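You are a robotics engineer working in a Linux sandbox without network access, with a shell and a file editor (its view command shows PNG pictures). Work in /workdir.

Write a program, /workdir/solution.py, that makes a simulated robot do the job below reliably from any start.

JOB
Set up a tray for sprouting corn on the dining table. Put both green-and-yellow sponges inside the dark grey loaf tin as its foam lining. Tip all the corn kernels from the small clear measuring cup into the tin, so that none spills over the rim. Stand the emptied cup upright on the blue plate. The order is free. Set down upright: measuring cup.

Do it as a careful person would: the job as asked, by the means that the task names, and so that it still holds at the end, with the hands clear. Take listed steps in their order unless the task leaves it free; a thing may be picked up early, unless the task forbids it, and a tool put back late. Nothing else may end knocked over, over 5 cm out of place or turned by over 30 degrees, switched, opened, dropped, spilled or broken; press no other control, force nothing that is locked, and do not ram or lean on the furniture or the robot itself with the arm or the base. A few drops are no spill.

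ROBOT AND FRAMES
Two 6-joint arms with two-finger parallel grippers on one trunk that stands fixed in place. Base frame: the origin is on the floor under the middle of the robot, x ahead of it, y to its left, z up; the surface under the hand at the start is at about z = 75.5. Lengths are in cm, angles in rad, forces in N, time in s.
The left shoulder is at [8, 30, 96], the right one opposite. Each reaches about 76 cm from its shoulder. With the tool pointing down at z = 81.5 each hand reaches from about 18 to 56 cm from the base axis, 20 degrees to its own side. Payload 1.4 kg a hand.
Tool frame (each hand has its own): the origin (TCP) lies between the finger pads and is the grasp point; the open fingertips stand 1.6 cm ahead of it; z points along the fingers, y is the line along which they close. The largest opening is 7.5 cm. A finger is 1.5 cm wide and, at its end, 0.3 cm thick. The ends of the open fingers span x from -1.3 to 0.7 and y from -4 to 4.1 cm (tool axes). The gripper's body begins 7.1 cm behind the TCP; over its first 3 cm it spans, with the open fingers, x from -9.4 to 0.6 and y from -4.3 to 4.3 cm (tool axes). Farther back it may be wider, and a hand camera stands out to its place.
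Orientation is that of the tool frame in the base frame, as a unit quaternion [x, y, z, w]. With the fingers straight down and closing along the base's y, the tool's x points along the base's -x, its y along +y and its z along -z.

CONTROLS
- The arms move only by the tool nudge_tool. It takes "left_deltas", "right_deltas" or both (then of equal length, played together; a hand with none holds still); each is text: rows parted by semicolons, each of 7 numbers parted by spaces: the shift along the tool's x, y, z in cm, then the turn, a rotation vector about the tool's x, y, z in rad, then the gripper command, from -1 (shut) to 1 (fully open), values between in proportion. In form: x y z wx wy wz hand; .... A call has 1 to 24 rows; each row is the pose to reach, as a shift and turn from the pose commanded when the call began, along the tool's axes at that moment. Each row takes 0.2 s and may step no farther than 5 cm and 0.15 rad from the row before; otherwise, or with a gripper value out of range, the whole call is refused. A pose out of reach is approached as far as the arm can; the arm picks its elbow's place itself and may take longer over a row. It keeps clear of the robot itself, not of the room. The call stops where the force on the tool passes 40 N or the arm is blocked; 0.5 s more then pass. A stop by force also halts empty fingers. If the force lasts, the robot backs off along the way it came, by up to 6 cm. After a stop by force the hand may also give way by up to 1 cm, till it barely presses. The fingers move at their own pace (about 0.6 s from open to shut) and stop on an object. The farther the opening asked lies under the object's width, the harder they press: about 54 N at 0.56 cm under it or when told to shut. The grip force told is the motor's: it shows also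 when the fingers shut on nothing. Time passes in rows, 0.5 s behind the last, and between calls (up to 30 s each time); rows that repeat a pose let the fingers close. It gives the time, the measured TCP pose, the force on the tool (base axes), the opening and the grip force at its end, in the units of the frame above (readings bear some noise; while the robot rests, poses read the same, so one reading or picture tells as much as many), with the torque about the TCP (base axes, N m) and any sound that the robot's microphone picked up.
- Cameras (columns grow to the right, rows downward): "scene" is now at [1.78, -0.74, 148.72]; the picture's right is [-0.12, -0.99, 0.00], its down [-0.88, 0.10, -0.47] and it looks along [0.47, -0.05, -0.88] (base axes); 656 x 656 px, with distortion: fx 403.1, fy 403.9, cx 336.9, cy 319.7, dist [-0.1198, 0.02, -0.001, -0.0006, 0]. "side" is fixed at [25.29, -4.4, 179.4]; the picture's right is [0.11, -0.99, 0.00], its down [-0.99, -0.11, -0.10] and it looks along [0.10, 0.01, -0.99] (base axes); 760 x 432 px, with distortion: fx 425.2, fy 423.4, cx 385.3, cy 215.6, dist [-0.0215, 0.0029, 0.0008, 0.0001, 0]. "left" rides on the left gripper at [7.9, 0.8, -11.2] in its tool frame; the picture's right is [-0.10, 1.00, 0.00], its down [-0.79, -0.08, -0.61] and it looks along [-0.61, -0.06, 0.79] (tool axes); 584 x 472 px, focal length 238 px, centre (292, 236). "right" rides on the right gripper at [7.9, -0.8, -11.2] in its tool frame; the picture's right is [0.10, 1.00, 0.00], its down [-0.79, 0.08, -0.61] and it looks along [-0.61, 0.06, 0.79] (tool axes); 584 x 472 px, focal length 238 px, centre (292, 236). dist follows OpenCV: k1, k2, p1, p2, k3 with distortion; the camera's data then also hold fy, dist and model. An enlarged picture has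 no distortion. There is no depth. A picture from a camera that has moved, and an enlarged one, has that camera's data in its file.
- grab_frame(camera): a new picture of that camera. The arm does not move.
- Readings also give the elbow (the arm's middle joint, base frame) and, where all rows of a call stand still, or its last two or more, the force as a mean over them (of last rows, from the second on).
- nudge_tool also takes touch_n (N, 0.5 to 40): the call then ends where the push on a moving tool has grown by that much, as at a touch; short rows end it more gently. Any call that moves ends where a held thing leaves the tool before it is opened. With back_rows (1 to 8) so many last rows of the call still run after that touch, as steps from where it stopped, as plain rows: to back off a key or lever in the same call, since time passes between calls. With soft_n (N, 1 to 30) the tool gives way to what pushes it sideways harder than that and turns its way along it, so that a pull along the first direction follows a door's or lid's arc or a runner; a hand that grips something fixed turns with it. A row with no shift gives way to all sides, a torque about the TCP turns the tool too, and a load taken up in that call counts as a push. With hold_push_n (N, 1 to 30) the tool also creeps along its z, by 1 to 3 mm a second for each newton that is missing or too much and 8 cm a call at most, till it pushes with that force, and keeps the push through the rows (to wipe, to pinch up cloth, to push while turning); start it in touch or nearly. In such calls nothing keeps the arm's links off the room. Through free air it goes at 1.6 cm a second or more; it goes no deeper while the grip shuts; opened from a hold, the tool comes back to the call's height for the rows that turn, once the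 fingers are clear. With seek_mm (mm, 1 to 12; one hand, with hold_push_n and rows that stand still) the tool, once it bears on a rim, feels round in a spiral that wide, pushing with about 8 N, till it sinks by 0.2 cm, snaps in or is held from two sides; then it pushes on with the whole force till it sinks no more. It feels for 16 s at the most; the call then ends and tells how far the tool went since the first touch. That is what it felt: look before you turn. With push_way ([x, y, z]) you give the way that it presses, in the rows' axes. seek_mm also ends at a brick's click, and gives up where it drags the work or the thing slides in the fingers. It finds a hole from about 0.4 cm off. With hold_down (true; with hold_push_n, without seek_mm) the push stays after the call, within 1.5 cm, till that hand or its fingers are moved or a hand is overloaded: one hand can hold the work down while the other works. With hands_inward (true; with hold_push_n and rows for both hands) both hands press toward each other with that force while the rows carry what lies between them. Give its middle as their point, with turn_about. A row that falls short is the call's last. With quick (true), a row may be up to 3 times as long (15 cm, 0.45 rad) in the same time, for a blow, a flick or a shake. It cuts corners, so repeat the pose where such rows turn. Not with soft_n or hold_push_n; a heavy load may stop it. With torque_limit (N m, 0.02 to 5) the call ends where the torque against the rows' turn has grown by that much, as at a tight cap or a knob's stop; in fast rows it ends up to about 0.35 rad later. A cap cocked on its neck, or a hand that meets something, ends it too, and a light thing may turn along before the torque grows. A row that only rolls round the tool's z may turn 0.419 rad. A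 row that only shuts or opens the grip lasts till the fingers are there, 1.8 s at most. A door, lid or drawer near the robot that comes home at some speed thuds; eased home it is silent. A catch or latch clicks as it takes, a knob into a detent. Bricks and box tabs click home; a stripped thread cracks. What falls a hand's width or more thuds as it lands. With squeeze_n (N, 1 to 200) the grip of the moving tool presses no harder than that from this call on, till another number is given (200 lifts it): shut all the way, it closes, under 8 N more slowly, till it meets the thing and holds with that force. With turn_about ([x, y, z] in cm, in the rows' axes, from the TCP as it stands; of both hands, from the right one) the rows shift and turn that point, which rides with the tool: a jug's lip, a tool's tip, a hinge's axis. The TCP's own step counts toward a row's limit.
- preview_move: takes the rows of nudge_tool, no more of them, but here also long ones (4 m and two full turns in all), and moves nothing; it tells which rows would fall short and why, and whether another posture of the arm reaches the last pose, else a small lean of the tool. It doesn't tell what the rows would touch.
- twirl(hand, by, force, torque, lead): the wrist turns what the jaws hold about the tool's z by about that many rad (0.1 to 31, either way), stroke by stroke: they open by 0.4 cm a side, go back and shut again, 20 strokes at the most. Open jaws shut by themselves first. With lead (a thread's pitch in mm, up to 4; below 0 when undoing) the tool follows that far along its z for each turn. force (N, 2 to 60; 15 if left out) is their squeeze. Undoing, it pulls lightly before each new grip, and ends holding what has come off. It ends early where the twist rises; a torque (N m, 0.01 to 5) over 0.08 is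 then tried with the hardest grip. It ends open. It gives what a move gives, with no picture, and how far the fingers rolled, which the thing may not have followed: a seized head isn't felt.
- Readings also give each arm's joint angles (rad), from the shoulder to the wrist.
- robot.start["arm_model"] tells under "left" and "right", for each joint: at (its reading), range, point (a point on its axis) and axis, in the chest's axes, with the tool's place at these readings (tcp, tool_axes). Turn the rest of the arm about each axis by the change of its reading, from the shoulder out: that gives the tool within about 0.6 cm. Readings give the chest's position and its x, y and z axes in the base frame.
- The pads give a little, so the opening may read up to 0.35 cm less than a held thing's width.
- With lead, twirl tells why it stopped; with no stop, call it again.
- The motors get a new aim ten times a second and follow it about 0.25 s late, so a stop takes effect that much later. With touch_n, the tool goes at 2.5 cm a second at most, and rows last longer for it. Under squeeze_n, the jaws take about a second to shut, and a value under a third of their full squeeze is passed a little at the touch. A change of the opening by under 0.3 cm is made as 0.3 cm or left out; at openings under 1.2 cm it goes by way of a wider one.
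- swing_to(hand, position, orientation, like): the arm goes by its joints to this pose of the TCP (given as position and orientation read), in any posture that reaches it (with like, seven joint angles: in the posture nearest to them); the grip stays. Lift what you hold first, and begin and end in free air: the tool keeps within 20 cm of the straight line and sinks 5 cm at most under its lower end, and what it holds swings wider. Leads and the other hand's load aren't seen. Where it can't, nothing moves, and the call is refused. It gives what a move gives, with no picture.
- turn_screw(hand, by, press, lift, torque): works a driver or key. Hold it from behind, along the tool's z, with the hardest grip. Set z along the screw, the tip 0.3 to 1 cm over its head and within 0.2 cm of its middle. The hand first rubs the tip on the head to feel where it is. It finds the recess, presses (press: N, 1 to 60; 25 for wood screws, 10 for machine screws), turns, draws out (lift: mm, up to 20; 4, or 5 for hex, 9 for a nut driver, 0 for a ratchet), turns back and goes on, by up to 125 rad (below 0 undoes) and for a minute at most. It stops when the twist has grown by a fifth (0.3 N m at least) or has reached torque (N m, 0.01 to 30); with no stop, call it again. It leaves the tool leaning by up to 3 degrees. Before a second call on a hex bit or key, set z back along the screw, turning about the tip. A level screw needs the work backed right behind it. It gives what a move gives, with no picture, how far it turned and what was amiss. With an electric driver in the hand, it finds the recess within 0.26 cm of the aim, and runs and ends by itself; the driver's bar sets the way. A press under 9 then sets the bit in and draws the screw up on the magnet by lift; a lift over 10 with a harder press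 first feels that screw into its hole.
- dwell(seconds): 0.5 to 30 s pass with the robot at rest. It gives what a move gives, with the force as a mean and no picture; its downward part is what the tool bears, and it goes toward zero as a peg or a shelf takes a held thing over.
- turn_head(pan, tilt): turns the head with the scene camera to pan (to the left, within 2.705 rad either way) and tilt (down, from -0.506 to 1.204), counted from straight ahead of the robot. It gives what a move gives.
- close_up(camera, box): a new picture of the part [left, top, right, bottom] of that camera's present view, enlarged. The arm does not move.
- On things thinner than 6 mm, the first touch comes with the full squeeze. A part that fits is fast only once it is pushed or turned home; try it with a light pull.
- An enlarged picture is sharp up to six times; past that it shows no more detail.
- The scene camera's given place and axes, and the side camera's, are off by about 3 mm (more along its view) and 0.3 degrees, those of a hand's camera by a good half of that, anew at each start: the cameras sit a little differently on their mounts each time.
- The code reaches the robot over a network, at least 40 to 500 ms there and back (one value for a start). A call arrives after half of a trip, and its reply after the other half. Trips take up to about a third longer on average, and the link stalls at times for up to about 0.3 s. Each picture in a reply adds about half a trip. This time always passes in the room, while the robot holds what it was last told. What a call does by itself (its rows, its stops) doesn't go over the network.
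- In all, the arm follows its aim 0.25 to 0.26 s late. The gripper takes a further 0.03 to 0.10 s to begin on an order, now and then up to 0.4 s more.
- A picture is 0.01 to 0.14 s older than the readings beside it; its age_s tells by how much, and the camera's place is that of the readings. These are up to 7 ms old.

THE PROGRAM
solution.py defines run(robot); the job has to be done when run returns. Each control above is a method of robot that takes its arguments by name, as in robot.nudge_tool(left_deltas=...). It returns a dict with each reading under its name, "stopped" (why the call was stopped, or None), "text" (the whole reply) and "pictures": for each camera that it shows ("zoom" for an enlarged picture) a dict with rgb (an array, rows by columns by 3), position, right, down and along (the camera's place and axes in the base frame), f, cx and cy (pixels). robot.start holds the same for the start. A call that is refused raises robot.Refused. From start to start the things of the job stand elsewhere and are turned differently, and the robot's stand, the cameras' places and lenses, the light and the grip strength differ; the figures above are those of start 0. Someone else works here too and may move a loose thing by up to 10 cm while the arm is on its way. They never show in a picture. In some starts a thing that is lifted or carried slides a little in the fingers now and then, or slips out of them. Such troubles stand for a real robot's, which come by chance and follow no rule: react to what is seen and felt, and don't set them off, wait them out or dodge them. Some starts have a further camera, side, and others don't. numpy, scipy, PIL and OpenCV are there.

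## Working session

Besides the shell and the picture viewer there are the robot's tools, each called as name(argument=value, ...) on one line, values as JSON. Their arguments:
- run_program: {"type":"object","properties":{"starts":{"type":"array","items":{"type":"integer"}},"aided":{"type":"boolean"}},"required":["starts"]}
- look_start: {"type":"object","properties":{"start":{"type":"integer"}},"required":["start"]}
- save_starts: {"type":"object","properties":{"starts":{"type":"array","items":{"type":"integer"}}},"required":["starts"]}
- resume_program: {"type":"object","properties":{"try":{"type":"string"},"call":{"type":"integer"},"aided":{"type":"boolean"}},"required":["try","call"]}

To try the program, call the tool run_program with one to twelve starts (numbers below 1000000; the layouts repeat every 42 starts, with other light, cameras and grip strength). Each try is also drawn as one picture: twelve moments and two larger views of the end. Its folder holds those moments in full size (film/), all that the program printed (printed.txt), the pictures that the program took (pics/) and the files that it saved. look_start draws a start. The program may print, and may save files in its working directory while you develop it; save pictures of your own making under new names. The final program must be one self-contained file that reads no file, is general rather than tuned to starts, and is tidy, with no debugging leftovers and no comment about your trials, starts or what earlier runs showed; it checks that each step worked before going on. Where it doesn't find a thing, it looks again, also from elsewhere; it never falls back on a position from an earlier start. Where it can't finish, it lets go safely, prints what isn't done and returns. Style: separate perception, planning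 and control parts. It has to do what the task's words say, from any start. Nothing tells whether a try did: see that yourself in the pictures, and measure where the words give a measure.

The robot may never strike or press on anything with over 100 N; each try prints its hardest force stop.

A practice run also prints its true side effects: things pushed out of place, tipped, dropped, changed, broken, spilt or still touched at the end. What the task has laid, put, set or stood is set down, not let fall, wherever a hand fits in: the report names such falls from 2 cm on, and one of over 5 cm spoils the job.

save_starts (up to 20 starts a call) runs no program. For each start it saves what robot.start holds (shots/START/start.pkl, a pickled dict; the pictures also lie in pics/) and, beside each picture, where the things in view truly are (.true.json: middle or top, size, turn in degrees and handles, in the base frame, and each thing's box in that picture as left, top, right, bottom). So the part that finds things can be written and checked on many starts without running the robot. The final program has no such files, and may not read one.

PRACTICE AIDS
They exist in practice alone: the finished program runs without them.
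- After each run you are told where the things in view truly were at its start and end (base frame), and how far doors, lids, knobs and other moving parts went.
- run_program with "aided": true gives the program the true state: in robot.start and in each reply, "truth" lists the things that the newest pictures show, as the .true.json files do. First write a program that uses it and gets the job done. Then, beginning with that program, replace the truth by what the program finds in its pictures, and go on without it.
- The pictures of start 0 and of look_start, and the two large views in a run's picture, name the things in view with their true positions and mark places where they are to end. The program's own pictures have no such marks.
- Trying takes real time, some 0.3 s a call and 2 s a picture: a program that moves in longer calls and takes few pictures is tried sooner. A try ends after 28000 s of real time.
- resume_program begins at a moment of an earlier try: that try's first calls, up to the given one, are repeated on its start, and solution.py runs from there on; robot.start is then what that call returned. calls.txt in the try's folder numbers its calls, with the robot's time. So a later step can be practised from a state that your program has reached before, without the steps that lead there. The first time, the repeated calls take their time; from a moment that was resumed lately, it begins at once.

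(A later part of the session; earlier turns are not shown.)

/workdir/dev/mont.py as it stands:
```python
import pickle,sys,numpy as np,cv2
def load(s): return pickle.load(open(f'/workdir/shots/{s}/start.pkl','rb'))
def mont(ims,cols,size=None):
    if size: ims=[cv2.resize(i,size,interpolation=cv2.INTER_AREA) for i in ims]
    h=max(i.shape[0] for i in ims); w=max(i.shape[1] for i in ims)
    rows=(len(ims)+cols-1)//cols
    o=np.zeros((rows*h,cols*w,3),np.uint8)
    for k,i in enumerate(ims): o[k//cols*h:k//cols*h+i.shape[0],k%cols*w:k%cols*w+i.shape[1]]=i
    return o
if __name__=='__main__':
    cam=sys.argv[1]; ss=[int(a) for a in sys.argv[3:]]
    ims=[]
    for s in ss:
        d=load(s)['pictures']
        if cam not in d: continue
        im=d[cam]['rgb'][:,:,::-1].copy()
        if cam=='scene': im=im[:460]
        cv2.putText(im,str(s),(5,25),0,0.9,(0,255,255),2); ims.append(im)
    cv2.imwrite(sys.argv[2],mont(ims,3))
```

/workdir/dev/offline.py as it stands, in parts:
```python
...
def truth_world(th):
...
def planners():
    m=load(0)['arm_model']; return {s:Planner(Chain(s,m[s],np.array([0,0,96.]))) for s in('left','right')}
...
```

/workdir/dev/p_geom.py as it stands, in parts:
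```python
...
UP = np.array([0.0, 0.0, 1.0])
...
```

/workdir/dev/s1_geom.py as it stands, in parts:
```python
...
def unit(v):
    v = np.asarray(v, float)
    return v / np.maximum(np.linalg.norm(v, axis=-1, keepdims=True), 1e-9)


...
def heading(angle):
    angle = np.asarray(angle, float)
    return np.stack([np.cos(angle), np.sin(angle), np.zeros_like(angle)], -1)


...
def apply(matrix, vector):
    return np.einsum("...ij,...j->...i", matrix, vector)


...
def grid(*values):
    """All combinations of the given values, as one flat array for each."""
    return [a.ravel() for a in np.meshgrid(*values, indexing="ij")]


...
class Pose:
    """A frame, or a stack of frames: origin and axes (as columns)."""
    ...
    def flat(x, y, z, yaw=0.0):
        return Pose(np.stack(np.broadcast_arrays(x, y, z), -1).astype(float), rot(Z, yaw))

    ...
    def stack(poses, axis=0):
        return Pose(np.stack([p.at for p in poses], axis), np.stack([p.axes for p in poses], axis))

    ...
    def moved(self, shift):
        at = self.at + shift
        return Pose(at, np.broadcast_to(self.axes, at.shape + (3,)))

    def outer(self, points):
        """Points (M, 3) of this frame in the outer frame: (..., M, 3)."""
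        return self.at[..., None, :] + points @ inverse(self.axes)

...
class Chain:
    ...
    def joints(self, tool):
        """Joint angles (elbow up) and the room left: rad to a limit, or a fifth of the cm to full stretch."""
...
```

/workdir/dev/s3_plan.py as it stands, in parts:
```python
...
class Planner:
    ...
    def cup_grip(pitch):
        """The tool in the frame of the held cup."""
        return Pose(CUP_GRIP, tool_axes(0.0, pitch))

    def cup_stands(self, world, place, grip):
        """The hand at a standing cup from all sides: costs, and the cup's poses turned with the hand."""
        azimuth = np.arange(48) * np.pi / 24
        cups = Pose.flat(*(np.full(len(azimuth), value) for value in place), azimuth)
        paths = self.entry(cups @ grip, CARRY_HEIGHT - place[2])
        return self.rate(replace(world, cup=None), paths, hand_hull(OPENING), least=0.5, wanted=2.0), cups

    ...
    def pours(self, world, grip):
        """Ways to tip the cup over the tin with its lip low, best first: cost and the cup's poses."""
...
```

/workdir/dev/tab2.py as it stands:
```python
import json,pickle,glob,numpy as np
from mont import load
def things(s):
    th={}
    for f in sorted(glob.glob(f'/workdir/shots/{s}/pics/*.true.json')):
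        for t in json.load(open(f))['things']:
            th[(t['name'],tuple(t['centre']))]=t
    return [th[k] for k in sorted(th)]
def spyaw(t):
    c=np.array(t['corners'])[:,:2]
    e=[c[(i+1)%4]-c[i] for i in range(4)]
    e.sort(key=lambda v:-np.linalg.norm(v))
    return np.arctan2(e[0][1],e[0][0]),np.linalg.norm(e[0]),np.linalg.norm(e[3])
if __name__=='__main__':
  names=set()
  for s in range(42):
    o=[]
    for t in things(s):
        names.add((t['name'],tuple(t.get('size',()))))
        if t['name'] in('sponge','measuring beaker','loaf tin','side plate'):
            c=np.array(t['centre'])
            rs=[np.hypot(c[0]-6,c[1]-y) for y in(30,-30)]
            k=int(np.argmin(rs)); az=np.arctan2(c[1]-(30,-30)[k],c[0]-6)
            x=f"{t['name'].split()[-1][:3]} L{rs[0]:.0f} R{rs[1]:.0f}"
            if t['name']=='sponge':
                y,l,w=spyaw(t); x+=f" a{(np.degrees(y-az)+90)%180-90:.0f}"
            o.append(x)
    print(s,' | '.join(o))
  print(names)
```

```bash
cd /workdir/dev; cat s3_plan.py
```

```text
# ======================================================================================
# Planning
# ======================================================================================

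LEAST_ROOM = 0.04
GRIP_PITCHES = deg([-30, -15, 0, 10, 20, 25, 30, 35, 40, 45, 50])
GRIP_OFFSETS = np.array([-3.0, -2.0, 0.0, 2.0])   # of the TCP along a sponge
GRIP_DEPTH = 2.0                                  # of the fingertips under a sponge's top
HOVER = 6.5
RELEASE_OPENING = 7.0
CUP_GRIP = np.array([0.5, 0.0, 5.3])              # the TCP in the cup's frame
POUR_TILTS = deg(np.arange(0, 131, 10))
CARRY_HEIGHT = TABLE + TIN_HEIGHT + 2.5           # of a carried cup's foot
REST = np.array([0.0, -0.5, 0.0, 1.3, 0.9, np.pi / 2, 0.0])   # folded upright, out of the head camera's way


def shortfall(value, wanted):
    return np.clip(1.0 - value / wanted, 0.0, None) ** 2


class Planner:
    """Finds hand poses and paths for one arm. Costs run from 0 (easy) up; inf is impossible."""

    def __init__(self, chain):
        self.chain = chain

    def measure(self, world, tools, hull):
        """Joint room and clearance of a stack of tool poses."""
        q, room = self.chain.joints(tools)
        links, radii = self.chain.arm_hull(q)
        centres = np.concatenate([tools.outer(hull[:, :3]), links], -2)
        return room, world.gap(centres, np.r_[hull[:, 3], radii])

    def rate(self, world, paths, hull, least=0.3, wanted=1.2, least_room=LEAST_ROOM):
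        """Cost of each of N short paths, given as tool poses (N, K)."""
        room = self.chain.joints(paths)[1].min(-1)
        cost = np.full(len(room), np.inf)
        good = np.flatnonzero(room > least_room)
        if len(good):
            gap = self.measure(world, paths[good], hull)[1].min(-1)
            cost[good] = np.where(gap > least, 2.0 * shortfall(room[good], 0.3) + 4.0 * shortfall(gap, wanted), np.inf)
        return cost

    def entry(self, tools, rise=HOVER):
        """The way down to each tool pose, as poses (N, K) from the bottom up."""
        return Pose.stack([tools.moved(h * UP) for h in (0.0, 1.5, 3.5, rise)], 1)

    # ---- sponges ----

    @staticmethod
    def sponge_grips(sponges, flip, pitch, offset, lean):
        """Tool poses that take flat sponges across their width."""
        azimuth = sponges.yaw + flip
        axes = tool_axes(azimuth, pitch, lean)
        tips = np.array([(x, y, 1.6) for x in (-1.0, 0.6) for y in (-3.9, 3.9)])
        drop = -(tips @ inverse(axes))[..., 2].min(-1)
        rise = SPONGE[2] - GRIP_DEPTH - 2.0 * np.abs(lean) + drop
        return Pose(sponges.at + heading(azimuth) * offset[..., None] + rise[..., None] * UP, axes)

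    def holds(self):
        """A sponge's pose in the tool frame for each grip pitch and offset."""
        pitch, offset = grid(GRIP_PITCHES, GRIP_OFFSETS)
        return self.sponge_grips(Pose(np.zeros(3)), 0 * pitch, pitch, offset, 0 * pitch).inv()

    def best_grip(self, world, sponge, hold_costs):
        """The best grip on a sponge, given what each hold will cost afterwards: cost and tool pose."""
        pitches, offsets = grid(GRIP_PITCHES, GRIP_OFFSETS)
        hold, flip, lean = grid(np.flatnonzero(np.isfinite(hold_costs)), [0.0, np.pi], deg([0, -5, 5, -10, 10]))
        if not len(hold):
            return np.inf, None
        tools = self.sponge_grips(sponge, flip, pitches[hold], offsets[hold], lean)
        cost = self.rate(world.without(sponge), self.entry(tools), hand_hull(OPENING), least=0.5)
        cost += hold_costs[hold] + (lean / deg(7)) ** 2 + (offsets[hold] / 4) ** 2 + 0.3 * pitches[hold] ** 2
        best = cost.argmin()
        return cost[best], tools[best]

    def set_downs(self, world, spot, holds):
        """For each hold, the best way to lay the sponge at a spot (a pose on its floor): costs, tool poses."""
        hold, flip, tilt, lean = grid(np.arange(len(holds)), [0.0, np.pi], deg([0, -8, 8, -16]), deg([0, -6, 6]))
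        axes = rot(Z, spot.yaw + flip) @ rot(X, lean) @ rot(Y, -tilt)
        height = np.abs(axes[:, 2, :]) @ SPONGE
        resting = Pose(spot.at + height[:, None] * UP, axes) @ holds[hold].inv()
        base = 1.2 * (height - SPONGE[2]) + (lean / deg(10)) ** 2
        costs, tools = np.full(len(holds), np.inf), [None] * len(holds)
        for fall in (0.0, 0.7, 1.4, 2.4):
            prior = base + 1.2 * fall + 2.0 * np.maximum(fall + height - SPONGE[2] - 1.5, 0)
            tried = np.flatnonzero(prior < costs[hold])
            poses = resting[tried].moved(fall * UP)
            cost = prior[tried] + self.rate(world, self.entry(poses, HOVER - fall), hand_hull(RELEASE_OPENING), 0.1, 1.0)
            for k in np.flatnonzero(np.isfinite(cost)):
                if cost[k] < costs[hold[tried[k]]]:
                    costs[hold[tried[k]]], tools[hold[tried[k]]] = cost[k], poses[k]
        return costs, tools

    def grip_trouble(self, world, sponges, hold_costs):
        """How far each of N sponge poses is from an easy grip; smooth also where none is possible."""
        pitches, offsets = grid(GRIP_PITCHES, GRIP_OFFSETS)
        usable = np.flatnonzero(np.isfinite(hold_costs) & (offsets <= 0))
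        usable = usable[np.argsort(hold_costs[usable] - 0.5 * pitches[usable])][:10]
        n, hold, flip, lean = grid(np.arange(len(sponges)), usable, [0.0, np.pi], deg([0, -5, 5]))
        tools = self.sponge_grips(sponges[n], flip, pitches[hold], offsets[hold], lean)
        room = np.minimum(self.chain.joints(tools)[1], self.chain.joints(tools.moved(HOVER * UP))[1])
        cost = 5.0 * np.maximum(0.4 - room, 0) + hold_costs[hold] - hold_costs[usable].min() + (lean / deg(7)) ** 2
        cost = cost.reshape(len(sponges), -1)
        few = np.argsort(cost, 1)[:, :8] + cost.shape[1] * np.arange(len(sponges))[:, None]
        gap = self.measure(world, tools[few], hand_hull(OPENING))[1]
        return (cost.ravel()[few] + 2.5 * np.maximum(1.1 - gap, 0)).min(1)

    @staticmethod
    def slides(sponge):
        """Ways to slide a sponge with one fingertip: its poses on the way and the fingertip's places on it.

        Pressed on the top, it follows without turning, and stays flat while enough of it lies ahead of
        the finger. Pushed low on a side, it turns about a fixed centre.
        """
        shares = np.linspace(0, 1, 5)
        x, y = grid(np.linspace(-3.4, 3.4, 5), np.linspace(-2.1, 2.1, 7))
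        on_top = np.stack([x, y, np.full(len(x), SPONGE[2])], -1)
        for way in np.arange(24) * np.pi / 12:
            ahead = on_top + 4.4 * heading(way)
            steady = on_top[(np.abs(ahead[:, :2]) < SPONGE[:2]).all(1)]
            for length in (4.0, 7.0, 10.0, 13.0):
                yield "drag", sponge @ Pose(shares[:, None] * length * heading(way), rot(Z, 0 * shares)), steady, None
        for axis, side, end, slant in itertools.product((0, 1), (-1, 1), (-1, 1), deg([-25, 0, 25])):
            contact, normal = np.array([0.0, 0.0, -0.2]), np.zeros(3)
            contact[axis], contact[1 - axis], normal[axis] = side * SPONGE[axis], end * (SPONGE[1 - axis] - 1.4), -side
            force = rot(Z, slant) @ normal
            curvature = np.cross(contact, force)[2] / 4.2 ** 2
            if abs(curvature) < 0.05:
                continue
            pivot = np.cross(UP, force) / curvature
            for angle in deg([20, 35, 50, 65]):
                turned = rot(Z, shares * angle * np.sign(curvature))
                if angle / abs(curvature) < 8.0:
                    yield "push", sponge @ Pose(pivot - turned @ pivot, turned), contact[None], normal

    def finger_path(self, world, sponge_path, contacts, normal):
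        """The best tool path for a slide: cost and poses, from beside or above the sponge to the end."""
        bearing = np.arctan2(*(sponge_path.at[0] - self.chain.root)[1::-1])
        k, swing, pitch, roll = grid(np.arange(len(contacts)), deg([-20, -5, 5, 20]), deg([20, 35, 45, 55, 62]),
                                     deg([0, -60, 60, -85, 85, -105, 105]))
        axes = tool_axes(bearing + swing, pitch) @ rot(Z, roll)
        tips = np.swapaxes(sponge_path.outer(contacts), 0, 1)[k]
        first = tips[:, :1] + (1.5 * UP if normal is None else -2.0 * sponge_path.axes[0] @ normal)
        tips = np.concatenate([first + 4.5 * UP, first, tips], 1)
        paths = Pose(tips - (axes @ FINGERTIP)[:, None], np.repeat(axes[:, None], tips.shape[1], 1))
        cost = self.rate(world, paths, hand_hull(0.0), least=0.6, wanted=1.5, least_room=0.02)
        cost += 0.5 * pitch ** 2
        good = np.flatnonzero(np.isfinite(cost))
        if normal is None:
            way = unit(sponge_path.inv().axes[0] @ (sponge_path.at[-1] - sponge_path.at[0]))
            ahead = (SPONGE[:2] - np.abs(contacts[:, :2] + 4.4 * way[:2])).min(1)
            inside = (SPONGE[:2] - np.abs(contacts[:, :2])).min(1)
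            cost += (1.5 * shortfall(ahead, 1.2) + 3.0 * shortfall(inside, 2.2))[k]
        if len(good):
            hull = hand_hull(0.0)
            spheres = paths[good].outer(hull[:, :3])
            states = sponge_path[[0, 0, 0, 1, 2, 3, 4]]
            gaps = box_distance((spheres - states.at[:, None]) @ states.axes, SPONGE) - hull[:, 3]
            body = hull[:, 2] < -1.0
            clear = np.minimum(gaps[:, :2].min((1, 2)), gaps[:, 2:, body].min((1, 2)))
            cost[good] += np.where(clear > 0.3, 3.0 * shortfall(clear, 1.0), np.inf)
        best = cost.argmin()
        return cost[best], paths[best]

    def best_slide(self, world, sponge, hold_costs):
        """The slide that brings a sponge nearest to an easy grip: kind, tool path, expected sponge pose."""
        others, hull = world.without(sponge), sponge_hull()
        options = []
        for kind, path, contacts, normal in self.slides(sponge):
            gaps = (others.things_distance(path.outer(hull[:, :3])) - hull[:, 3]).min(1)
            inward = world.top(path.at)
            if len(contacts) and gaps[1:].min() > min(0.8, gaps[0] - 0.1) and inward[1:].min() > min(6.0, inward[0]):
                length = np.linalg.norm(path.at[-1] - path.at[0])
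                extra = 0.06 * length + 2.0 * shortfall(gaps[-1], 2.5) + (0.5 if kind == "push" else 0.0)
                options.append((kind, path, contacts, normal, extra))
        ends = Pose.stack([path[-1] for _, path, *_ in options] + [sponge])
        trouble = self.grip_trouble(others, ends, hold_costs)
        priors = trouble[:-1] + np.array([option[-1] for option in options])
        best, least = None, np.inf
        for k in np.argsort(priors):
            if priors[k] >= least or trouble[k] > trouble[-1] - 0.5:
                continue
            kind, path, contacts, normal, _ = options[k]
            cost, tools = self.finger_path(others, path, contacts, normal)
            if priors[k] + cost < least:
                best, least = (kind, tools, path[-1]), priors[k] + cost
        return best

    # ---- cup ----

    @staticmethod
    def cup_grip(pitch):
        """The tool in the frame of the held cup."""
        return Pose(CUP_GRIP, tool_axes(0.0, pitch))

    def cup_stands(self, world, place, grip):
        """The hand at a standing cup from all sides: costs, and the cup's poses turned with the hand."""
        azimuth = np.arange(48) * np.pi / 24
        cups = Pose.flat(*(np.full(len(azimuth), value) for value in place), azimuth)
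        paths = self.entry(cups @ grip, CARRY_HEIGHT - place[2])
        return self.rate(replace(world, cup=None), paths, hand_hull(OPENING), least=0.5, wanted=2.0), cups

    def carry(self, world, start, end, grip):
        """Poses of the upright cup from one place to another, round the shoulder, or None."""
        ends = np.stack([start.at, end.at]) - self.chain.root
        radius, bearing = np.hypot(ends[:, 0], ends[:, 1]), np.arctan2(ends[:, 1], ends[:, 0])
        hull = np.concatenate([hand_hull(2 * CUP_MOUTH), carried(cup_hull(), grip.inv())])
        share = np.linspace(0, 1, 16)
        short = wrap(end.yaw - start.yaw)
        for turn, rise in itertools.product((short, short - 2 * np.pi * np.sign(short)), (0.0, 3.0, 7.0)):
            at = heading(np.interp(share, [0, 1], bearing)) * np.interp(share, [0, 1], radius)[:, None]
            at[:, 2] = np.interp(share, [0, 1], ends[:, 2]) + rise * np.minimum(1, 5 * np.minimum(share, 1 - share))
            cups = Pose(at + self.chain.root, rot(Z, start.yaw + share * turn))
            room, gap = self.measure(replace(world, cup=None), cups @ grip, hull)
            if room.min() > LEAST_ROOM / 2 and gap.min() > min(1.5, gap[0] - 0.2, gap[-1] - 0.2):
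                return cups
        return None

    def pours(self, world, grip):
        """Ways to tip the cup over the tin with its lip low, best first: cost and the cup's poses."""
        world = replace(world, cup=None)
        way, drift, side, along, back = grid(np.arange(24) * np.pi / 12, deg([0, -35, 35, -70, 70]),
                                             deg([0, -30, 30, -60, 60, -90, 90]), np.arange(-7.5, 8, 2.5), [0.0, 6.0])
        ways = way[:, None] + drift[:, None] * (POUR_TILTS - deg(90)) / POUR_TILTS[-1]
        axes = rot(Z, ways) @ rot(Y, POUR_TILTS) @ rot(Z, -side)[:, None]
        stream = heading(way - world.tin.yaw)
        lips = world.tin.outer(np.stack([along, -1.5 * stream[:, 1], 0 * along], -1))
        inward = unit((self.chain.root - lips) * [1, 1, 0]) * back[:, None]
        lips = lips[:, None] + inward[:, None] * np.clip(1 - POUR_TILTS / deg(40), 0, 1)[:, None]
        lip = CUP_MOUTH * heading(side) + CUP_HEIGHT * UP
        flat = Pose(lips - apply(axes, lip[:, None]), axes)
        lowest = np.interp(POUR_TILTS, deg([0, 30, 80, 110, 130]),
                           [CARRY_HEIGHT - TABLE + CUP_HEIGHT, 14.5, TIN_HEIGHT, TIN_HEIGHT, TIN_HEIGHT + 1.0])
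        room = self.chain.joints(flat.moved((lowest + 1.0)[:, None] * UP) @ grip)[1].min(1)
        ahead = TIN_MOUTH[0] - np.abs(along + 4.0 * stream[:, 0])
        prior = (3.0 * shortfall(room, 0.3) + 1.5 * stream[:, 1] ** 2 + 4.0 * shortfall(ahead, 9.0)
                 + 4.0 * shortfall(TIN_MOUTH[0] - np.abs(along), 7.0) + 0.5 * drift ** 2 + 0.5 * side ** 2 + 0.1 * back)
        order = [k for k in np.argsort(prior) if room[k] > LEAST_ROOM][:260]
        hull = np.concatenate([hand_hull(2 * CUP_MOUTH), carried(cup_hull(), grip.inv())])
        cups = flat[order].moved(lowest[:, None] * UP)
        rise, tight = np.zeros(cups.at.shape[:2]), np.ones(cups.at.shape[:2], bool)
        for _ in range(9):
            tight[tight] = self.measure(world, cups[tight].moved(rise[tight][:, None] * UP) @ grip, hull)[1] < 1.5
            rise += 0.8 * tight
        steps = np.abs(np.subtract.outer(*2 * [np.arange(len(POUR_TILTS))]))
        rise = (rise[:, None, :] - 1.0 * steps).max(-1)
        cups = cups.moved(rise[..., None] * UP)
        flowing = (POUR_TILTS > deg(55)) & (POUR_TILTS < deg(115))
        cost = prior[order] + 1.0 * rise[:, flowing].mean(1)
        cost[tight.any(1) | (self.chain.joints(cups @ grip)[1].min(1) < LEAST_ROOM)] = np.inf
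        return [(cost[k], cups[k]) for k in np.argsort(cost) if np.isfinite(cost[k])]

    def best_stand(self, world, stands, other, grip):
        """Of the cup's stands, the best one that a carry links with the upright pose `other`: cost, pose."""
        costs, cups = stands
        costs = costs + 0.3 * np.abs(wrap(cups.yaw - other.yaw))
        for k in np.argsort(costs)[:min(10, np.isfinite(costs).sum())]:
            if self.carry(world, cups[k].moved((CARRY_HEIGHT - cups.at[k, 2]) * UP), other, grip) is not None:
                return costs[k], cups[k]
        return np.inf, None

    def best_cup_plan(self, world):
        """How to take the cup so that it can be poured and stood on the plate: cost, grip, cup pose."""
        best = (np.inf, None, None)
        for pitch, prior in zip(deg([-38, -30, -20, 50]), (0.0, 0.2, 0.6, 3.0)):
            if prior >= best[0]:
                break
            grip = self.cup_grip(pitch)
            takes = self.cup_stands(world, world.cup.at, grip)
            leaves = self.cup_stands(world, world.plate.at + PLATE_FLOOR * UP, grip)
            if np.isinf(takes[0].min() + leaves[0].min()):
                continue
            seen = set()
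            for cost, cups in self.pours(world, grip):
                key = round(float(cups.yaw[0]) / 0.5)
                if prior + cost + takes[0].min() + leaves[0].min() >= best[0]:
                    break
                if key not in seen:
                    seen.add(key)
                    taking, cup = self.best_stand(world, takes, cups[0], grip)
                    total = prior + cost + taking + self.best_stand(world, leaves, cups[0], grip)[0]
                    best = min(best, (total, grip, cup), key=lambda plan: plan[0])
        return best

    # ---- free moves ----

    def route(self, world, start, goal, hull):
        """Joint angles on a clear way from one posture to another: as low as is safe, else by the rest posture."""
        def lifted(q, share):
            return q + share * (REST - q) * [0, 1, 0, 1, 1, 0, 0]

        high = min(np.abs((q - REST)[[1, 3, 4]]).max() for q in (start, goal)) < 0.15
        best, widest = None, -np.inf
        for share in (0.8,) if high else (0.0, 0.15, 0.3, 0.5, 0.8):
            corners = [start, lifted(start, share), lifted(goal, share), goal]
            path = np.concatenate([np.linspace(a, b, 12)[1:] for a, b in zip(corners, corners[1:])])
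            tools = self.chain.tool(np.r_[[start], path])
            gap = self.measure(world, tools, hull)[1]
            margin = gap.min() - min(3.0, gap[0] - 0.2, gap[-1] - 0.2)
            if margin > widest:
                best, widest = path, margin
            if margin >= 0:
                break
        return best


def tin_spots(world, inside):
    """Where a further sponge can lie flat in the tin: (cost, pose on the floor), lengthwise or across."""
    free = [(-TIN_BED[0], TIN_BED[0])]
    for sponge in inside:
        along = world.tin.inner(sponge.outer(sponge_hull()[:, :3]))[:, 0]
        low, high = along.min() - 0.6, along.max() + 0.6
        free = [part for a, b in free for part in ((a, min(b, low)), (max(a, high), b))]
    spots = []
    for a, b in free:
        for half, yaw, cost, needed, margins in ((SPONGE[0], 0.0, 0.0, 0.3, [0.6]), (SPONGE[1], np.pi / 2, 2.5, 1.4, [1.6, 3.0])):
            slack = b - a - 2 * half
            if slack < needed:
                continue
            margins = [min(m, slack / 2) for m in (margins + [slack / 2, 2.0] if inside else margins)]
            for along in sorted({round(u, 1) for m in margins for u in (a + half + m, b - half - m)}):
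                tight = min(along - half - a, b - along - half) if inside else 1.0
                spots.append((cost + 1.5 * shortfall(tight, 1.3), world.tin @ Pose.flat(along, 0.0, TIN_FLOOR, yaw)))
    return spots
```

```bash
cd /workdir/dev; cat s2_see.py; cat offline.py t13.py
```

```text
# ======================================================================================
# Perception
# ======================================================================================

def rounded_outline(half, radius, count=4):
    """Corner arcs of a rounded rectangle in the plane z = 0, anticlockwise."""
    points = []
    for k, (sx, sy) in enumerate(((1, 1), (-1, 1), (-1, -1), (1, -1))):
        centre = np.array([sx * (half[0] - radius), sy * (half[1] - radius), 0.0])
        points.append(centre + radius * heading((k + np.linspace(0, 1, count)) * np.pi / 2))
    return np.concatenate(points)


def prism(outline, low, high):
    return np.concatenate([outline + low * UP, outline + high * UP])


def outline_distance(pixels, corners):
    """Signed distance (px, negative inside) of pixels from the convex hull of `corners`."""
    hull = corners[cv2.convexHull(corners.astype(np.float32), returnPoints=False)[:, 0]]
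    edges = np.roll(hull, -1, 0) - hull
    normals = unit(np.stack([edges[:, 1], -edges[:, 0]], -1))
    return (pixels @ normals.T - (hull * normals).sum(1)).max(1)


def nudged(pose, change):
    """A pose shifted by change[:3] and turned about its origin by change[3:], both in base axes."""
    return Pose(pose.at + change[:3], cv2.Rodrigues(np.asarray(change[3:], float))[0] @ pose.axes)


def fit_pose(residuals, pose, spread, scale=1.0):
    """Refine a pose by robust least squares; `spread` says how far each of its six values may be off."""
    spread = np.asarray(spread, float)
    free = np.flatnonzero(spread)

    def expand(values):
        change = np.zeros(6)
        change[free] = values * spread[free]
        return nudged(pose, change)

    def errors(values):
        r = residuals(expand(values)) / scale
        return np.r_[np.sign(r) * np.sqrt(np.log1p(r * r)), values]

    return expand(optimize.least_squares(errors, np.zeros(len(free)), max_nfev=25, xtol=1e-4).x)


class View:
    """A picture without lens distortion and colour cast, with its camera's place."""

    def __init__(self, picture, gains=None, tool=None, opening=OPENING):
        self.frame = Pose(np.asarray(picture["position"], float),
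                          np.stack([picture["right"], picture["down"], picture["along"]], 1).astype(float))
        self.focal = np.array([picture["f"], picture.get("fy") or picture["f"]], float)
        self.centre = np.array([picture["cx"], picture["cy"]], float) - 0.5
        rgb = np.asarray(picture["rgb"], np.uint8)
        if picture.get("dist") is not None:
            lens = np.array([[self.focal[0], 0, self.centre[0]], [0, self.focal[1], self.centre[1]], [0, 0, 1]])
            rgb = cv2.undistort(rgb, lens, np.asarray(picture["dist"], float))
        self.rgb = cv2.GaussianBlur(rgb.astype(np.float32), (0, 0), 0.8) + 2.0
        self.shape = rgb.shape[:2]
        self.hidden = np.zeros(self.shape, bool) if tool is None else self._gripper_mask(tool, opening)
        self.gains = self._white_balance(tool) if gains is None else gains
        self.rgb *= self.gains

    def _white_balance(self, tool):
        """Gains that make the robot's own grey parts grey: the gripper's rail, or the shoulder board."""
        if tool is None:
            x, y = grid(np.arange(4.0, 14.0), np.arange(-18.0, 19.0, 2.0))
            points = np.stack([x, y, np.full(len(x), 89.3)], -1)
        else:
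            y, z = grid(np.arange(-2.0, 2.1, 0.25), np.arange(-8.4, -6.7, 0.2))
            points = tool.outer(np.stack([np.full(len(y), 0.5), y, z], -1))
        colours = self.sample(self.rgb, points[self.sees(points)])
        if len(colours) < 5:
            return np.ones(3, np.float32)
        tint = np.median(colours / colours.mean(-1, keepdims=True), 0)
        return (1.0 / tint).astype(np.float32)

    def _gripper_mask(self, tool, opening):
        """Pixels of a hand camera that the hand itself covers."""
        parts = [np.stack(grid([-9.4, 0.7], [-4.8, 4.8], [-8.6, -5.4]), -1),
                 np.stack(grid([-4.4, -1.4], [-3.0, 3.0], [-12.0, -8.0]), -1)]
        for side in (-1, 1):
            tip = np.stack(grid([-1.0, 0.7], side * (opening / 2 + np.array([0.0, 0.3])), [1.8]), -1)
            root = np.stack(grid([-9.4, 0.7], side * (opening / 2 + np.array([0.2, 2.8])), [-7.0, -4.5]), -1)
            parts.append(np.concatenate([tip, root]))
        mask = np.logical_or.reduce([self.silhouette(tool.outer(part)) for part in parts])
        return ndimage.binary_dilation(mask, iterations=5)

    def project(self, points):
        local = self.frame.inner(points)
        return local[..., :2] / np.maximum(local[..., 2:], 0.5) * self.focal + self.centre

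    def sees(self, points, border=0.0):
        pixels = self.project(points)
        inside = (pixels >= border) & (pixels <= np.array(self.shape[::-1]) - 1 - border)
        return inside.all(-1) & (self.frame.inner(points)[..., 2] > 1.0)

    def sample(self, image, points):
        pixels = self.project(points).astype(np.float32)
        flat = pixels.reshape(-1, 2)
        if not len(flat):
            return np.zeros(pixels.shape[:-1] + image.shape[2:], np.float32)
        padded = np.resize(flat, (-(-len(flat) // 512), 512, 2))
        values = cv2.remap(image.astype(np.float32, copy=False), padded[..., 0], padded[..., 1], cv2.INTER_LINEAR,
                           borderMode=cv2.BORDER_REPLICATE)
        return values.reshape((-1,) + image.shape[2:])[:len(flat)].reshape(pixels.shape[:-1] + image.shape[2:])

    def on_level(self, pixels, z):
        """Where the pixels' rays meet the level plane at height z."""
        rays = np.concatenate([(pixels - self.centre) / self.focal, np.ones(pixels.shape[:-1] + (1,))], -1)
        rays = rays @ self.frame.axes.T
        return self.frame.at + rays * ((z - self.frame.at[2]) / np.minimum(rays[..., 2:], -1e-3))

    def silhouette(self, points):
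        mask = np.zeros(self.shape, np.uint8)
        hull = cv2.convexHull(np.clip(self.project(points) * 8, -1e5, 1e5).astype(np.int32))
        return cv2.fillConvexPoly(mask, hull, 1, shift=3).astype(bool)

    def pixel_size(self, point):
        return self.frame.inner(point)[2] / self.focal[0]

    def border_of(self, mask):
        """Pixels on a mask's border, less those where the hand or the picture's edge cuts it."""
        blocked = self.hidden.copy()
        blocked[:2], blocked[-2:], blocked[:, :2], blocked[:, -2:] = True, True, True, True
        rows, columns = np.nonzero(mask & ~ndimage.binary_erosion(mask) & ~blocked)
        pixels = np.stack([columns, rows], -1).astype(float)
        return pixels[::len(pixels) // 400 + 1]

    @property
    def green(self):
        r, g, b = np.moveaxis(self.rgb, -1, 0)
        return (g > 1.16 * r) & (g > 1.16 * b) & (g > 18)

    @property
    def yellow(self):
        r, g, b = np.moveaxis(self.rgb, -1, 0)
        return (g > 0.78 * r) & (g <= 1.16 * r) & (b < 0.68 * g) & (g > 35)


SPONGE_OUTLINE = rounded_outline(SPONGE, 0.7)
SPONGE_PAD = prism(SPONGE_OUTLINE, SPONGE[2] - 0.4, SPONGE[2])
SPONGE_BODY = prism(SPONGE_OUTLINE, -SPONGE[2], SPONGE[2])


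def overlap(view, mask, model):
    """Intersection over union of two masks, where the hand hides nothing."""
    return (mask & model & ~view.hidden).sum() / max(((mask | model) & ~view.hidden).sum(), 1)


def blobs(mask, least):
    labels, count = ndimage.label(ndimage.binary_opening(mask))
    sizes = np.bincount(labels.ravel(), minlength=count + 1)
    return [ndimage.binary_fill_holes(labels == k) for k in np.argsort(-sizes) if k and sizes[k] >= least]


def fit_pad(view, blob, guess, spread):
    """Fit a sponge to the blob of its green pad: pose, and how well they agree (0 to 1)."""
    border = view.border_of(blob)
    if len(border) < 20:
        return guess, 0.0
    size, pose = view.pixel_size(guess.at), guess
    for scale, wide in ((1.0, np.array([5, 5, 0, 0, 0, 1.0]) * (np.array(spread) > 0)), (max(0.06, size), spread)):
        pose = fit_pose(lambda p: (outline_distance(border, view.project(p.outer(SPONGE_PAD))) + 0.5) * size,
                        pose, wide, scale)
    return pose, overlap(view, blob, view.silhouette(pose.outer(SPONGE_PAD)))


def sponge_near(view, expected, within=4.0):
    """A flat sponge as a hand camera sees it near its expected pose, or None."""
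    area = 4 * SPONGE[0] * SPONGE[1] / view.pixel_size(expected.at) ** 2
    region = view.silhouette(expected.outer(SPONGE_PAD * (1 + within / SPONGE[1], 1 + within / SPONGE[1], 1)))
    for blob in blobs(view.green, 0.1 * area):
        if (blob & region).sum() > 0.5 * blob.sum():
            pose, agreement = fit_pad(view, blob, expected, [5, 5, 0.5, 0.04, 0.04, 1.0])
            if agreement > 0.8:
                return pose
    return None


import sys,time,pickle
src=''.join(open(f'/workdir/dev/{n}.py').read() for n in ('s0_head','s1_geom','s2_see','s3_plan'))
exec(compile(src,'all','exec'))
from mont import load
from tab2 import things,spyaw
np.set_printoptions(precision=2,suppress=True,linewidth=200)
def truth_world(th):
    w=World(); sp=[]; cyl=[]
    for t in th:
        c=t['centre']; n=t['name']
        if n=='loaf tin': w.tin=Pose.flat(c[0],c[1],TABLE,deg(t['yaw']))
        elif n=='side plate': w.plate=Pose.flat(c[0],c[1],TABLE)
        elif n=='measuring beaker': w.cup=Pose.flat(c[0],c[1],t['foot_top_z'][0])
        elif n=='sponge': sp.append(Pose.flat(c[0],c[1],c[2],spyaw(t)[0]))
        elif n=='serving turntable': cyl.append((c[0],c[1],13.2,78.3)); tt=np.array(c)
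        else:
            cyl.append((c[0],c[1],t['size'][0]/2,t['foot_top_z'][1]))
            if n=='salt shaker': ty=deg(t['yaw'])
    w.sponges=tuple(sp)
    # room frame from the turntable: table edges
    ty={0:deg(-135),1:deg(-90),2:deg(-180)}[0 if -35<tt[1]<0 else 1 if tt[1]>0 else 2]
    fr=Pose.flat(tt[0],tt[1],TABLE,ty+np.pi/2)
    g=fr@Pose.flat(-12,40,0); cyl.append((g.at[0],g.at[1],3.3,84.5))
    corner=np.array([0,-90,TABLE]); P=np.stack(np.meshgrid(np.arange(120),np.arange(200),np.arange(20),indexing='ij'),-1)+corner
    d=np.min([box_distance(np.stack([np.hypot(P[...,0]-x,P[...,1]-y),P[...,2]-z+20],-1),[r,20]) for x,y,r,z in cyl],0)
    w.clutter=Field(d,corner)
    L=fr.inner(P[:,:,0].astype(float)); w.top=Field(np.minimum(L[...,0]+44,L[...,1]+35),corner[:2])
    return w
def planners():
    m=load(0)['arm_model']; return {s:Planner(Chain(s,m[s],np.array([0,0,96.]))) for s in('left','right')}
def describe(pl,t):
    q,room=pl.chain.joints(t); return f"at{t.at} tilt{np.degrees(np.arccos(-t.axes[2,2])):.0f} room{room:.2f}"
from mont import mont
def tool_of(r,side): return Pose(np.array(r[side+'_position']),Rotation.from_quat(r[side+'_orientation']).as_matrix())
def canvas(v): return np.clip(v.rgb[:,:,::-1],0,255).astype(np.uint8).copy()
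def hull_draw(im,v,P,col=(0,255,255)):
    h=cv2.convexHull(np.clip(v.project(P)*16,-1e6,1e6).astype(np.int32)); cv2.polylines(im,[h],True,col,1,cv2.LINE_AA,4)
def mask_draw(im,m,col): im[m&~ndimage.binary_erosion(m)]=col
from offline import *
PL=planners()
for s in range(42):
    w=truth_world(things(s)); t0=time.time(); o=[]
    w.sponges=tuple(w.tin@Pose.flat(u,0,2.3) for u in(-5,5))
    for side,pl in PL.items():
        c,grip,cup=pl.best_cup_plan(w)
        if grip is None: continue
        cost,cups=pl.pours(w,grip)[0]
        lipz=cups.outer(cup_hull()[-8:,:3])[:,:,2].min(1)-0.3
        o.append(f"{side} {c:.1f} pitch{np.degrees(np.arctan2(grip.axes[0,2],-grip.axes[2,2])):.0f} az{np.degrees(cup.yaw):.0f} pour{cost:.1f} az0 {np.degrees(cups.yaw[0]):.0f} way{np.degrees(np.arctan2(cups.axes[9,1,2],cups.axes[9,0,2])):.0f} u{w.tin.inner(cups[9].outer(np.array([[0,0,7.5]]))[0])[0]:.0f} lip{lipz[6::2]}")
    print(s,'%.1fs'%(time.time()-t0),' | '.join(o))
```

```bash
cd /workdir/dev; cat > t14.py <<'EOF'
from offline import *
PL=planners()
for s,side in ((0,'right'),(1,'left'),(2,'left'),(5,'right')):
    w=truth_world(things(s)); pl=PL[side]
    print(s,side,'tin',w.tin.at,np.degrees(w.tin.yaw),'cup',w.cup.at,'plate',w.plate.at)
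    w.sponges=tuple(w.tin@Pose.flat(u,0,2.3) for u in(-5,5))
    for pitch in (-38,-30,-20,50):
        grip=pl.cup_grip(deg(pitch))
        takes=pl.cup_stands(w,w.cup.at,grip); leaves=pl.cup_stands(w,w.plate.at+PLATE_FLOOR*UP,grip)
        p=pl.pours(w,grip)
        print(pitch,'take',np.isfinite(takes[0]).sum(),takes[0].min(),'leave',np.isfinite(leaves[0]).sum(),leaves[0].min(),'pours',len(p),p[0][0] if p else None)
EOF
python3 t14.py; cat exlib.py; cat ex2.py
```

```text
0 right tin [57.3 -4.9 75.5] -135.0 cup [ 49.4 -22.   75.5] plate [ 29.1 -14.3  75.5]
-38 take 4 0.0 leave 16 0.0 pours 0 None
-30 take 4 0.0 leave 20 0.0 pours 0 None
-20 take 4 0.0 leave 31 0.0 pours 0 None
50 take 14 0.0 leave 13 0.0 pours 0 None
1 left tin [57.3 -4.9 75.5] -135.0 cup [ 47.2 -20.9  75.5] plate [ 27.4 -13.2  75.5]
-38 take 0 inf leave 4 0.0 pours 0 None
-30 take 0 inf leave 5 0.0 pours 0 None
-20 take 0 inf leave 5 0.0 pours 0 None
50 take 1 2.3122558519389655 leave 13 0.0 pours 0 None
2 left tin [49.  37.  75.5] -90.0 cup [53.4 19.3 75.5] plate [36.3 10.2 75.5]
-38 take 4 0.8239453796717042 leave 16 0.0 pours 0 None
-30 take 4 0.0 leave 17 0.0 pours 0 None
-20 take 5 0.0 leave 22 0.0 pours 0 None
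50 take 3 0.6837148598600695 leave 24 0.0 pours 0 None
5 right tin [ 57.  -24.   75.5] -180.0 cup [ 40.4 -27.7  75.5] plate [ 31.  -12.   75.5]
-38 take 1 2.4428809035478984 leave 15 0.0 pours 0 None
-30 take 2 2.527488942383092 leave 23 0.0 pours 0 None
-20 take 0 inf leave 35 0.0 pours 0 None
50 take 6 0.0 leave 17 0.0 pours 0 None

import pickle, time, cv2
np.set_printoptions(precision=2,suppress=True,linewidth=200)
DOWN=np.diag([-1.,1,-1])
def project(cam,P):
    d=np.asarray(P,float)-cam['position']
    z=d@cam['along']; x=d@cam['right']/z; y=d@cam['down']/z
    if 'dist' in cam:
        k1,k2,p1,p2,k3=cam['dist']; r=x*x+y*y; s=1+r*(k1+r*(k2+r*k3))
        x,y=x*s+2*p1*x*y+p2*(r+2*x*x),y*s+p1*(r+2*y*y)+2*p2*x*y
    return np.stack([cam['cx']+cam['f']*x,cam['cy']+cam.get('fy',cam['f'])*y],-1)
LOG=[]
def spyaw(t):
    c=np.array(t['corners'])[:,:2]
    e=[c[(i+1)%4]-c[i] for i in range(4)]
    e.sort(key=lambda v:-np.linalg.norm(v))
    return np.arctan2(e[0][1],e[0][0])
def truth(r,name):
    t=r['truth']; t=t if isinstance(t,list) else t['things']
    return [x for x in t if x['name']==name]
class XArm:
    def __init__(s,robot,side):
        s.robot,s.side=robot,side; s.chain=Chain(side,robot.start['arm_model'][side],np.array([0,0,96.]))
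        s.read(robot.start); s.p,s.R=s.mp.copy(),s.mR.copy(); s.grip=1.0
    def read(s,r):
        s.r=r; s.mp=np.array(r[s.side+'_position']); s.mR=Rotation.from_quat(r[s.side+'_orientation']).as_matrix()
        s.F=np.array(r[s.side+'_ft_force']); s.w=r[s.side+'_gripper_width']; s.gf=r[s.side+'_gripper_force']; s.q=np.array(r[s.side+'_joint angles'])
    def report(s,tag):
        print(tag,s.side,'t',s.r['time'],'cmd',s.p,'err',s.mp-s.p,'rot',np.degrees(Rotation.from_matrix(s.mR@s.R.T).as_rotvec()),'F',s.F,'w',s.w,s.gf,'stop',s.r['stopped'])
    def swing(s,p,R):
        q,m=s.chain.joints(p,R); print('swing q',q,m)
        s.read(s.robot.swing_to(hand=s.side,position=[float(x) for x in p],orientation=[float(x) for x in Rotation.from_matrix(R).as_quat()],like=[float(x) for x in q]))
        s.p,s.R=np.array(p,float),R; s.report('swing')
    def rows(s,poses):
        return '; '.join(' '.join('%.4f'%v for v in [*(s.R.T@(p-s.p)),*Rotation.from_matrix(s.R.T@R).as_rotvec(),s.grip]) for p,R in poses)
    def follow(s,poses,tag='',**kw):
        for i in range(0,len(poses),24):
            part=poses[i:i+24]
            s.read(s.robot.nudge_tool(**{s.side+'_deltas':s.rows(part)},**kw)); s.p,s.R=part[-1]
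            if s.r['stopped']: print(s.r['text']); break
        s.report(tag)
    def line(s,p,R=None,step=2.5,rstep=0.12,hold=0,tag='line',**kw):
        R=s.R if R is None else R; p=np.array(p,float)
        v=Rotation.from_matrix(R@s.R.T).as_rotvec()
        n=int(max(1,np.ceil(np.linalg.norm(p-s.p)/step),np.ceil(np.linalg.norm(v)/rstep)))
        poses=[(s.p+(p-s.p)*k/n,Rotation.from_rotvec(v*k/n).as_matrix()@s.R) for k in range(1,n+1)]
        print('  min room',min(s.chain.joints(*x)[1] for x in poses))
        s.follow(poses+poses[-1:]*hold,tag,**kw)
    def jaw(s,g,**kw):
        s.grip=g; s.line(s.p,hold=3,tag='jaw',**kw)
    def park(s):
        p,R,_=s.chain.pose([-1.1,-0.2,0,1.5,1.0,np.pi/2,0]); s.swing(p,R)
def snap(robot,cam):
    r=robot.grab_frame(camera=cam); LOG.append(r); return r
def zoom(robot,cam,P,half,name='scene'):
    u=project(cam,P); b=[int(u[0]-half),int(u[1]-half),int(u[0]+half),int(u[1]+half)]
    r=robot.close_up(camera=name,box=b); LOG.append(r); return r
def orient(az,tilt,roll):
    return turn(UP,az)@turn([0,1.,0],np.pi-tilt)@turn(UP,roll)
def run(robot):
    L,Rt=XArm(robot,'left'),XArm(robot,'right')
    cam=robot.start['pictures']['scene']
    sp=max(truth(robot.start,'sponge'),key=lambda t:t['centre'][0]); c=np.array(sp['centre']); print(sp)
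    L.line(L.p+[0,0,10]); Rt.line(Rt.p+[0,0,10]); Rt.park()
    L.jaw(-1)
    az=np.arctan2(c[1]-30,c[0]-6); y=spyaw(sp); ax=heading(y)
    if ax@heading(az)>0: ax=-ax
    tip=c+ax*2.5; tip[2]=78.6
    R=orient(az-0.06,np.radians(58),np.radians(-100))
    TIP=np.array([-0.3,0,1.6])
    P=tip-R@TIP
    L.swing(P+[0,0,8]-heading(az)*3,R)
    print(robot.preview_move(left_deltas='0 0 20 0 0 0 -1')['text'])
    L.line(P+[0,0,2]); snap(robot,'left'); zoom(robot,cam,c,60)
    for dz in (1,0,-1,-2,-3):
        L.line(P+[0,0,dz],hold=2)
    r=zoom(robot,cam,c,60); print(truth(r,'sponge'))
    L.line(P+[0,0,-3]-heading(az)*6,step=0.7,hold=2)
    r=zoom(robot,cam,c,60); print(truth(r,'sponge'))
    L.line(P+[0,0,-3]-heading(az)*13,step=0.7,hold=2)
    r=zoom(robot,cam,c,60); print(truth(r,'sponge'))
    L.line(L.p+[0,0,12]); 
    r=zoom(robot,cam,c,60); print(truth(r,'sponge'))
    pickle.dump(LOG,open('log.pkl','wb'))
```

View /workdir/start0/pics/000_scene.png

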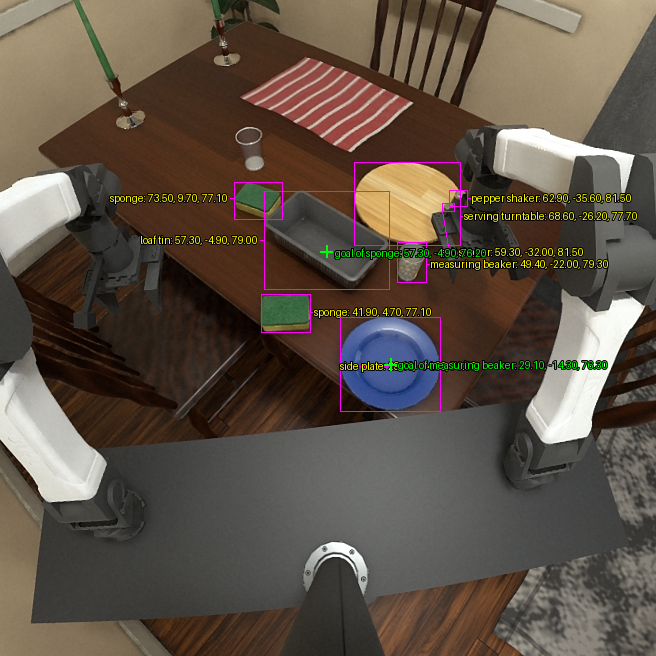

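```bash
cd /workdir/dev; cat > t14.py <<'EOF'
from offline import *
PL=planners()
s,side=0,'right'
w=truth_world(things(s)); pl=PL[side]
w.sponges=tuple(w.tin@Pose.flat(u,0,2.3) for u in(-5,5))
world=replace(w,cup=None)
grip=pl.cup_grip(deg(-38)); self=pl
way, drift, side, along, back = grid(np.arange(24) * np.pi / 12, deg([0, -35, 35, -70, 70]),
                                     deg([0, -30, 30, -60, 60, -90, 90]), np.arange(-7.5, 8, 2.5), [0.0, 6.0])
ways = way[:, None] + drift[:, None] * (POUR_TILTS - deg(90)) / POUR_TILTS[-1]
axes = rot(Z, ways) @ rot(Y, POUR_TILTS) @ rot(Z, -side)[:, None]
stream = heading(way - world.tin.yaw)
lips = world.tin.outer(np.stack([along, -1.5 * stream[:, 1], 0 * along], -1))
inward = unit((self.chain.root - lips) * [1, 1, 0]) * back[:, None]
lips = lips[:, None] + inward[:, None] * np.clip(1 - POUR_TILTS / deg(40), 0, 1)[:, None]
lip = CUP_MOUTH * heading(side) + CUP_HEIGHT * UP
flat = Pose(lips - apply(axes, lip[:, None]), axes)
lowest = np.interp(POUR_TILTS, deg([0, 30, 80, 110, 130]),
                   [CARRY_HEIGHT - TABLE + CUP_HEIGHT, 14.5, TIN_HEIGHT, TIN_HEIGHT, TIN_HEIGHT + 1.0])
q,room = self.chain.joints(flat.moved((lowest + 1.0)[:, None] * UP) @ grip)
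print(room.shape,(room>0.04).mean(0), (room.min(1)>0.04).sum(), room.min(1).max())
k=room.min(1).argmax(); print(np.degrees([way[k],drift[k],side[k]]),along[k],back[k]); print(q[k]); print(room[k])
print(pl.chain.limits)
EOF
python3 t14.py
```

```text
(11760, 14) [0.1  0.09 0.08 0.07 0.06 0.06 0.07 0.08 0.09 0.07 0.04 0.01 0.   0.  ] 0 -0.0919851675024086
[225. -35.  90.] -5.0 6.0
[[ 0.73  0.89  0.    1.08  0.83  2.15 -2.15]
 [ 0.72  0.9   0.    1.1   0.68  2.09 -2.08]
 [ 0.7   0.9   0.    1.14  0.51  2.04 -2.01]
 [ 0.69  0.92  0.    1.17  0.33  2.01 -1.93]
 [ 0.68  0.96  0.    1.21  0.13  2.   -1.85]
 [ 0.68  0.96  0.    1.33 -0.13  2.   -1.78]
 [ 0.68  0.99  0.    1.42 -0.39  2.02 -1.7 ]
 [ 0.69  1.06  0.    1.46 -0.64  2.05 -1.64]
 [ 0.69  1.15  0.    1.46 -0.88  2.1  -1.6 ]
 [ 0.7   1.23  0.    1.43 -1.08  2.15 -1.57]
 [ 0.71  1.32  0.    1.35 -1.27  2.2  -1.56]
 [ 0.72  1.44  0.    1.21 -1.44  2.26 -1.58]
 [ 0.72  1.58  0.    1.   -1.57  2.3  -1.62]
 [ 0.73  1.79  0.    0.61 -1.61  2.33 -1.69]]
[-0.09 -0.02  0.05  0.13  0.21  0.28  0.35  0.41  0.46  0.45  0.26  0.1  -0.03 -0.07]
[[-2.58  3.02]
 [-1.54  2.06]
 [ 0.    0.  ]
 [ 0.03  3.05]
 [-1.54  1.54]
 [ 0.03  3.11]
 [-2.06  2.06]]
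```

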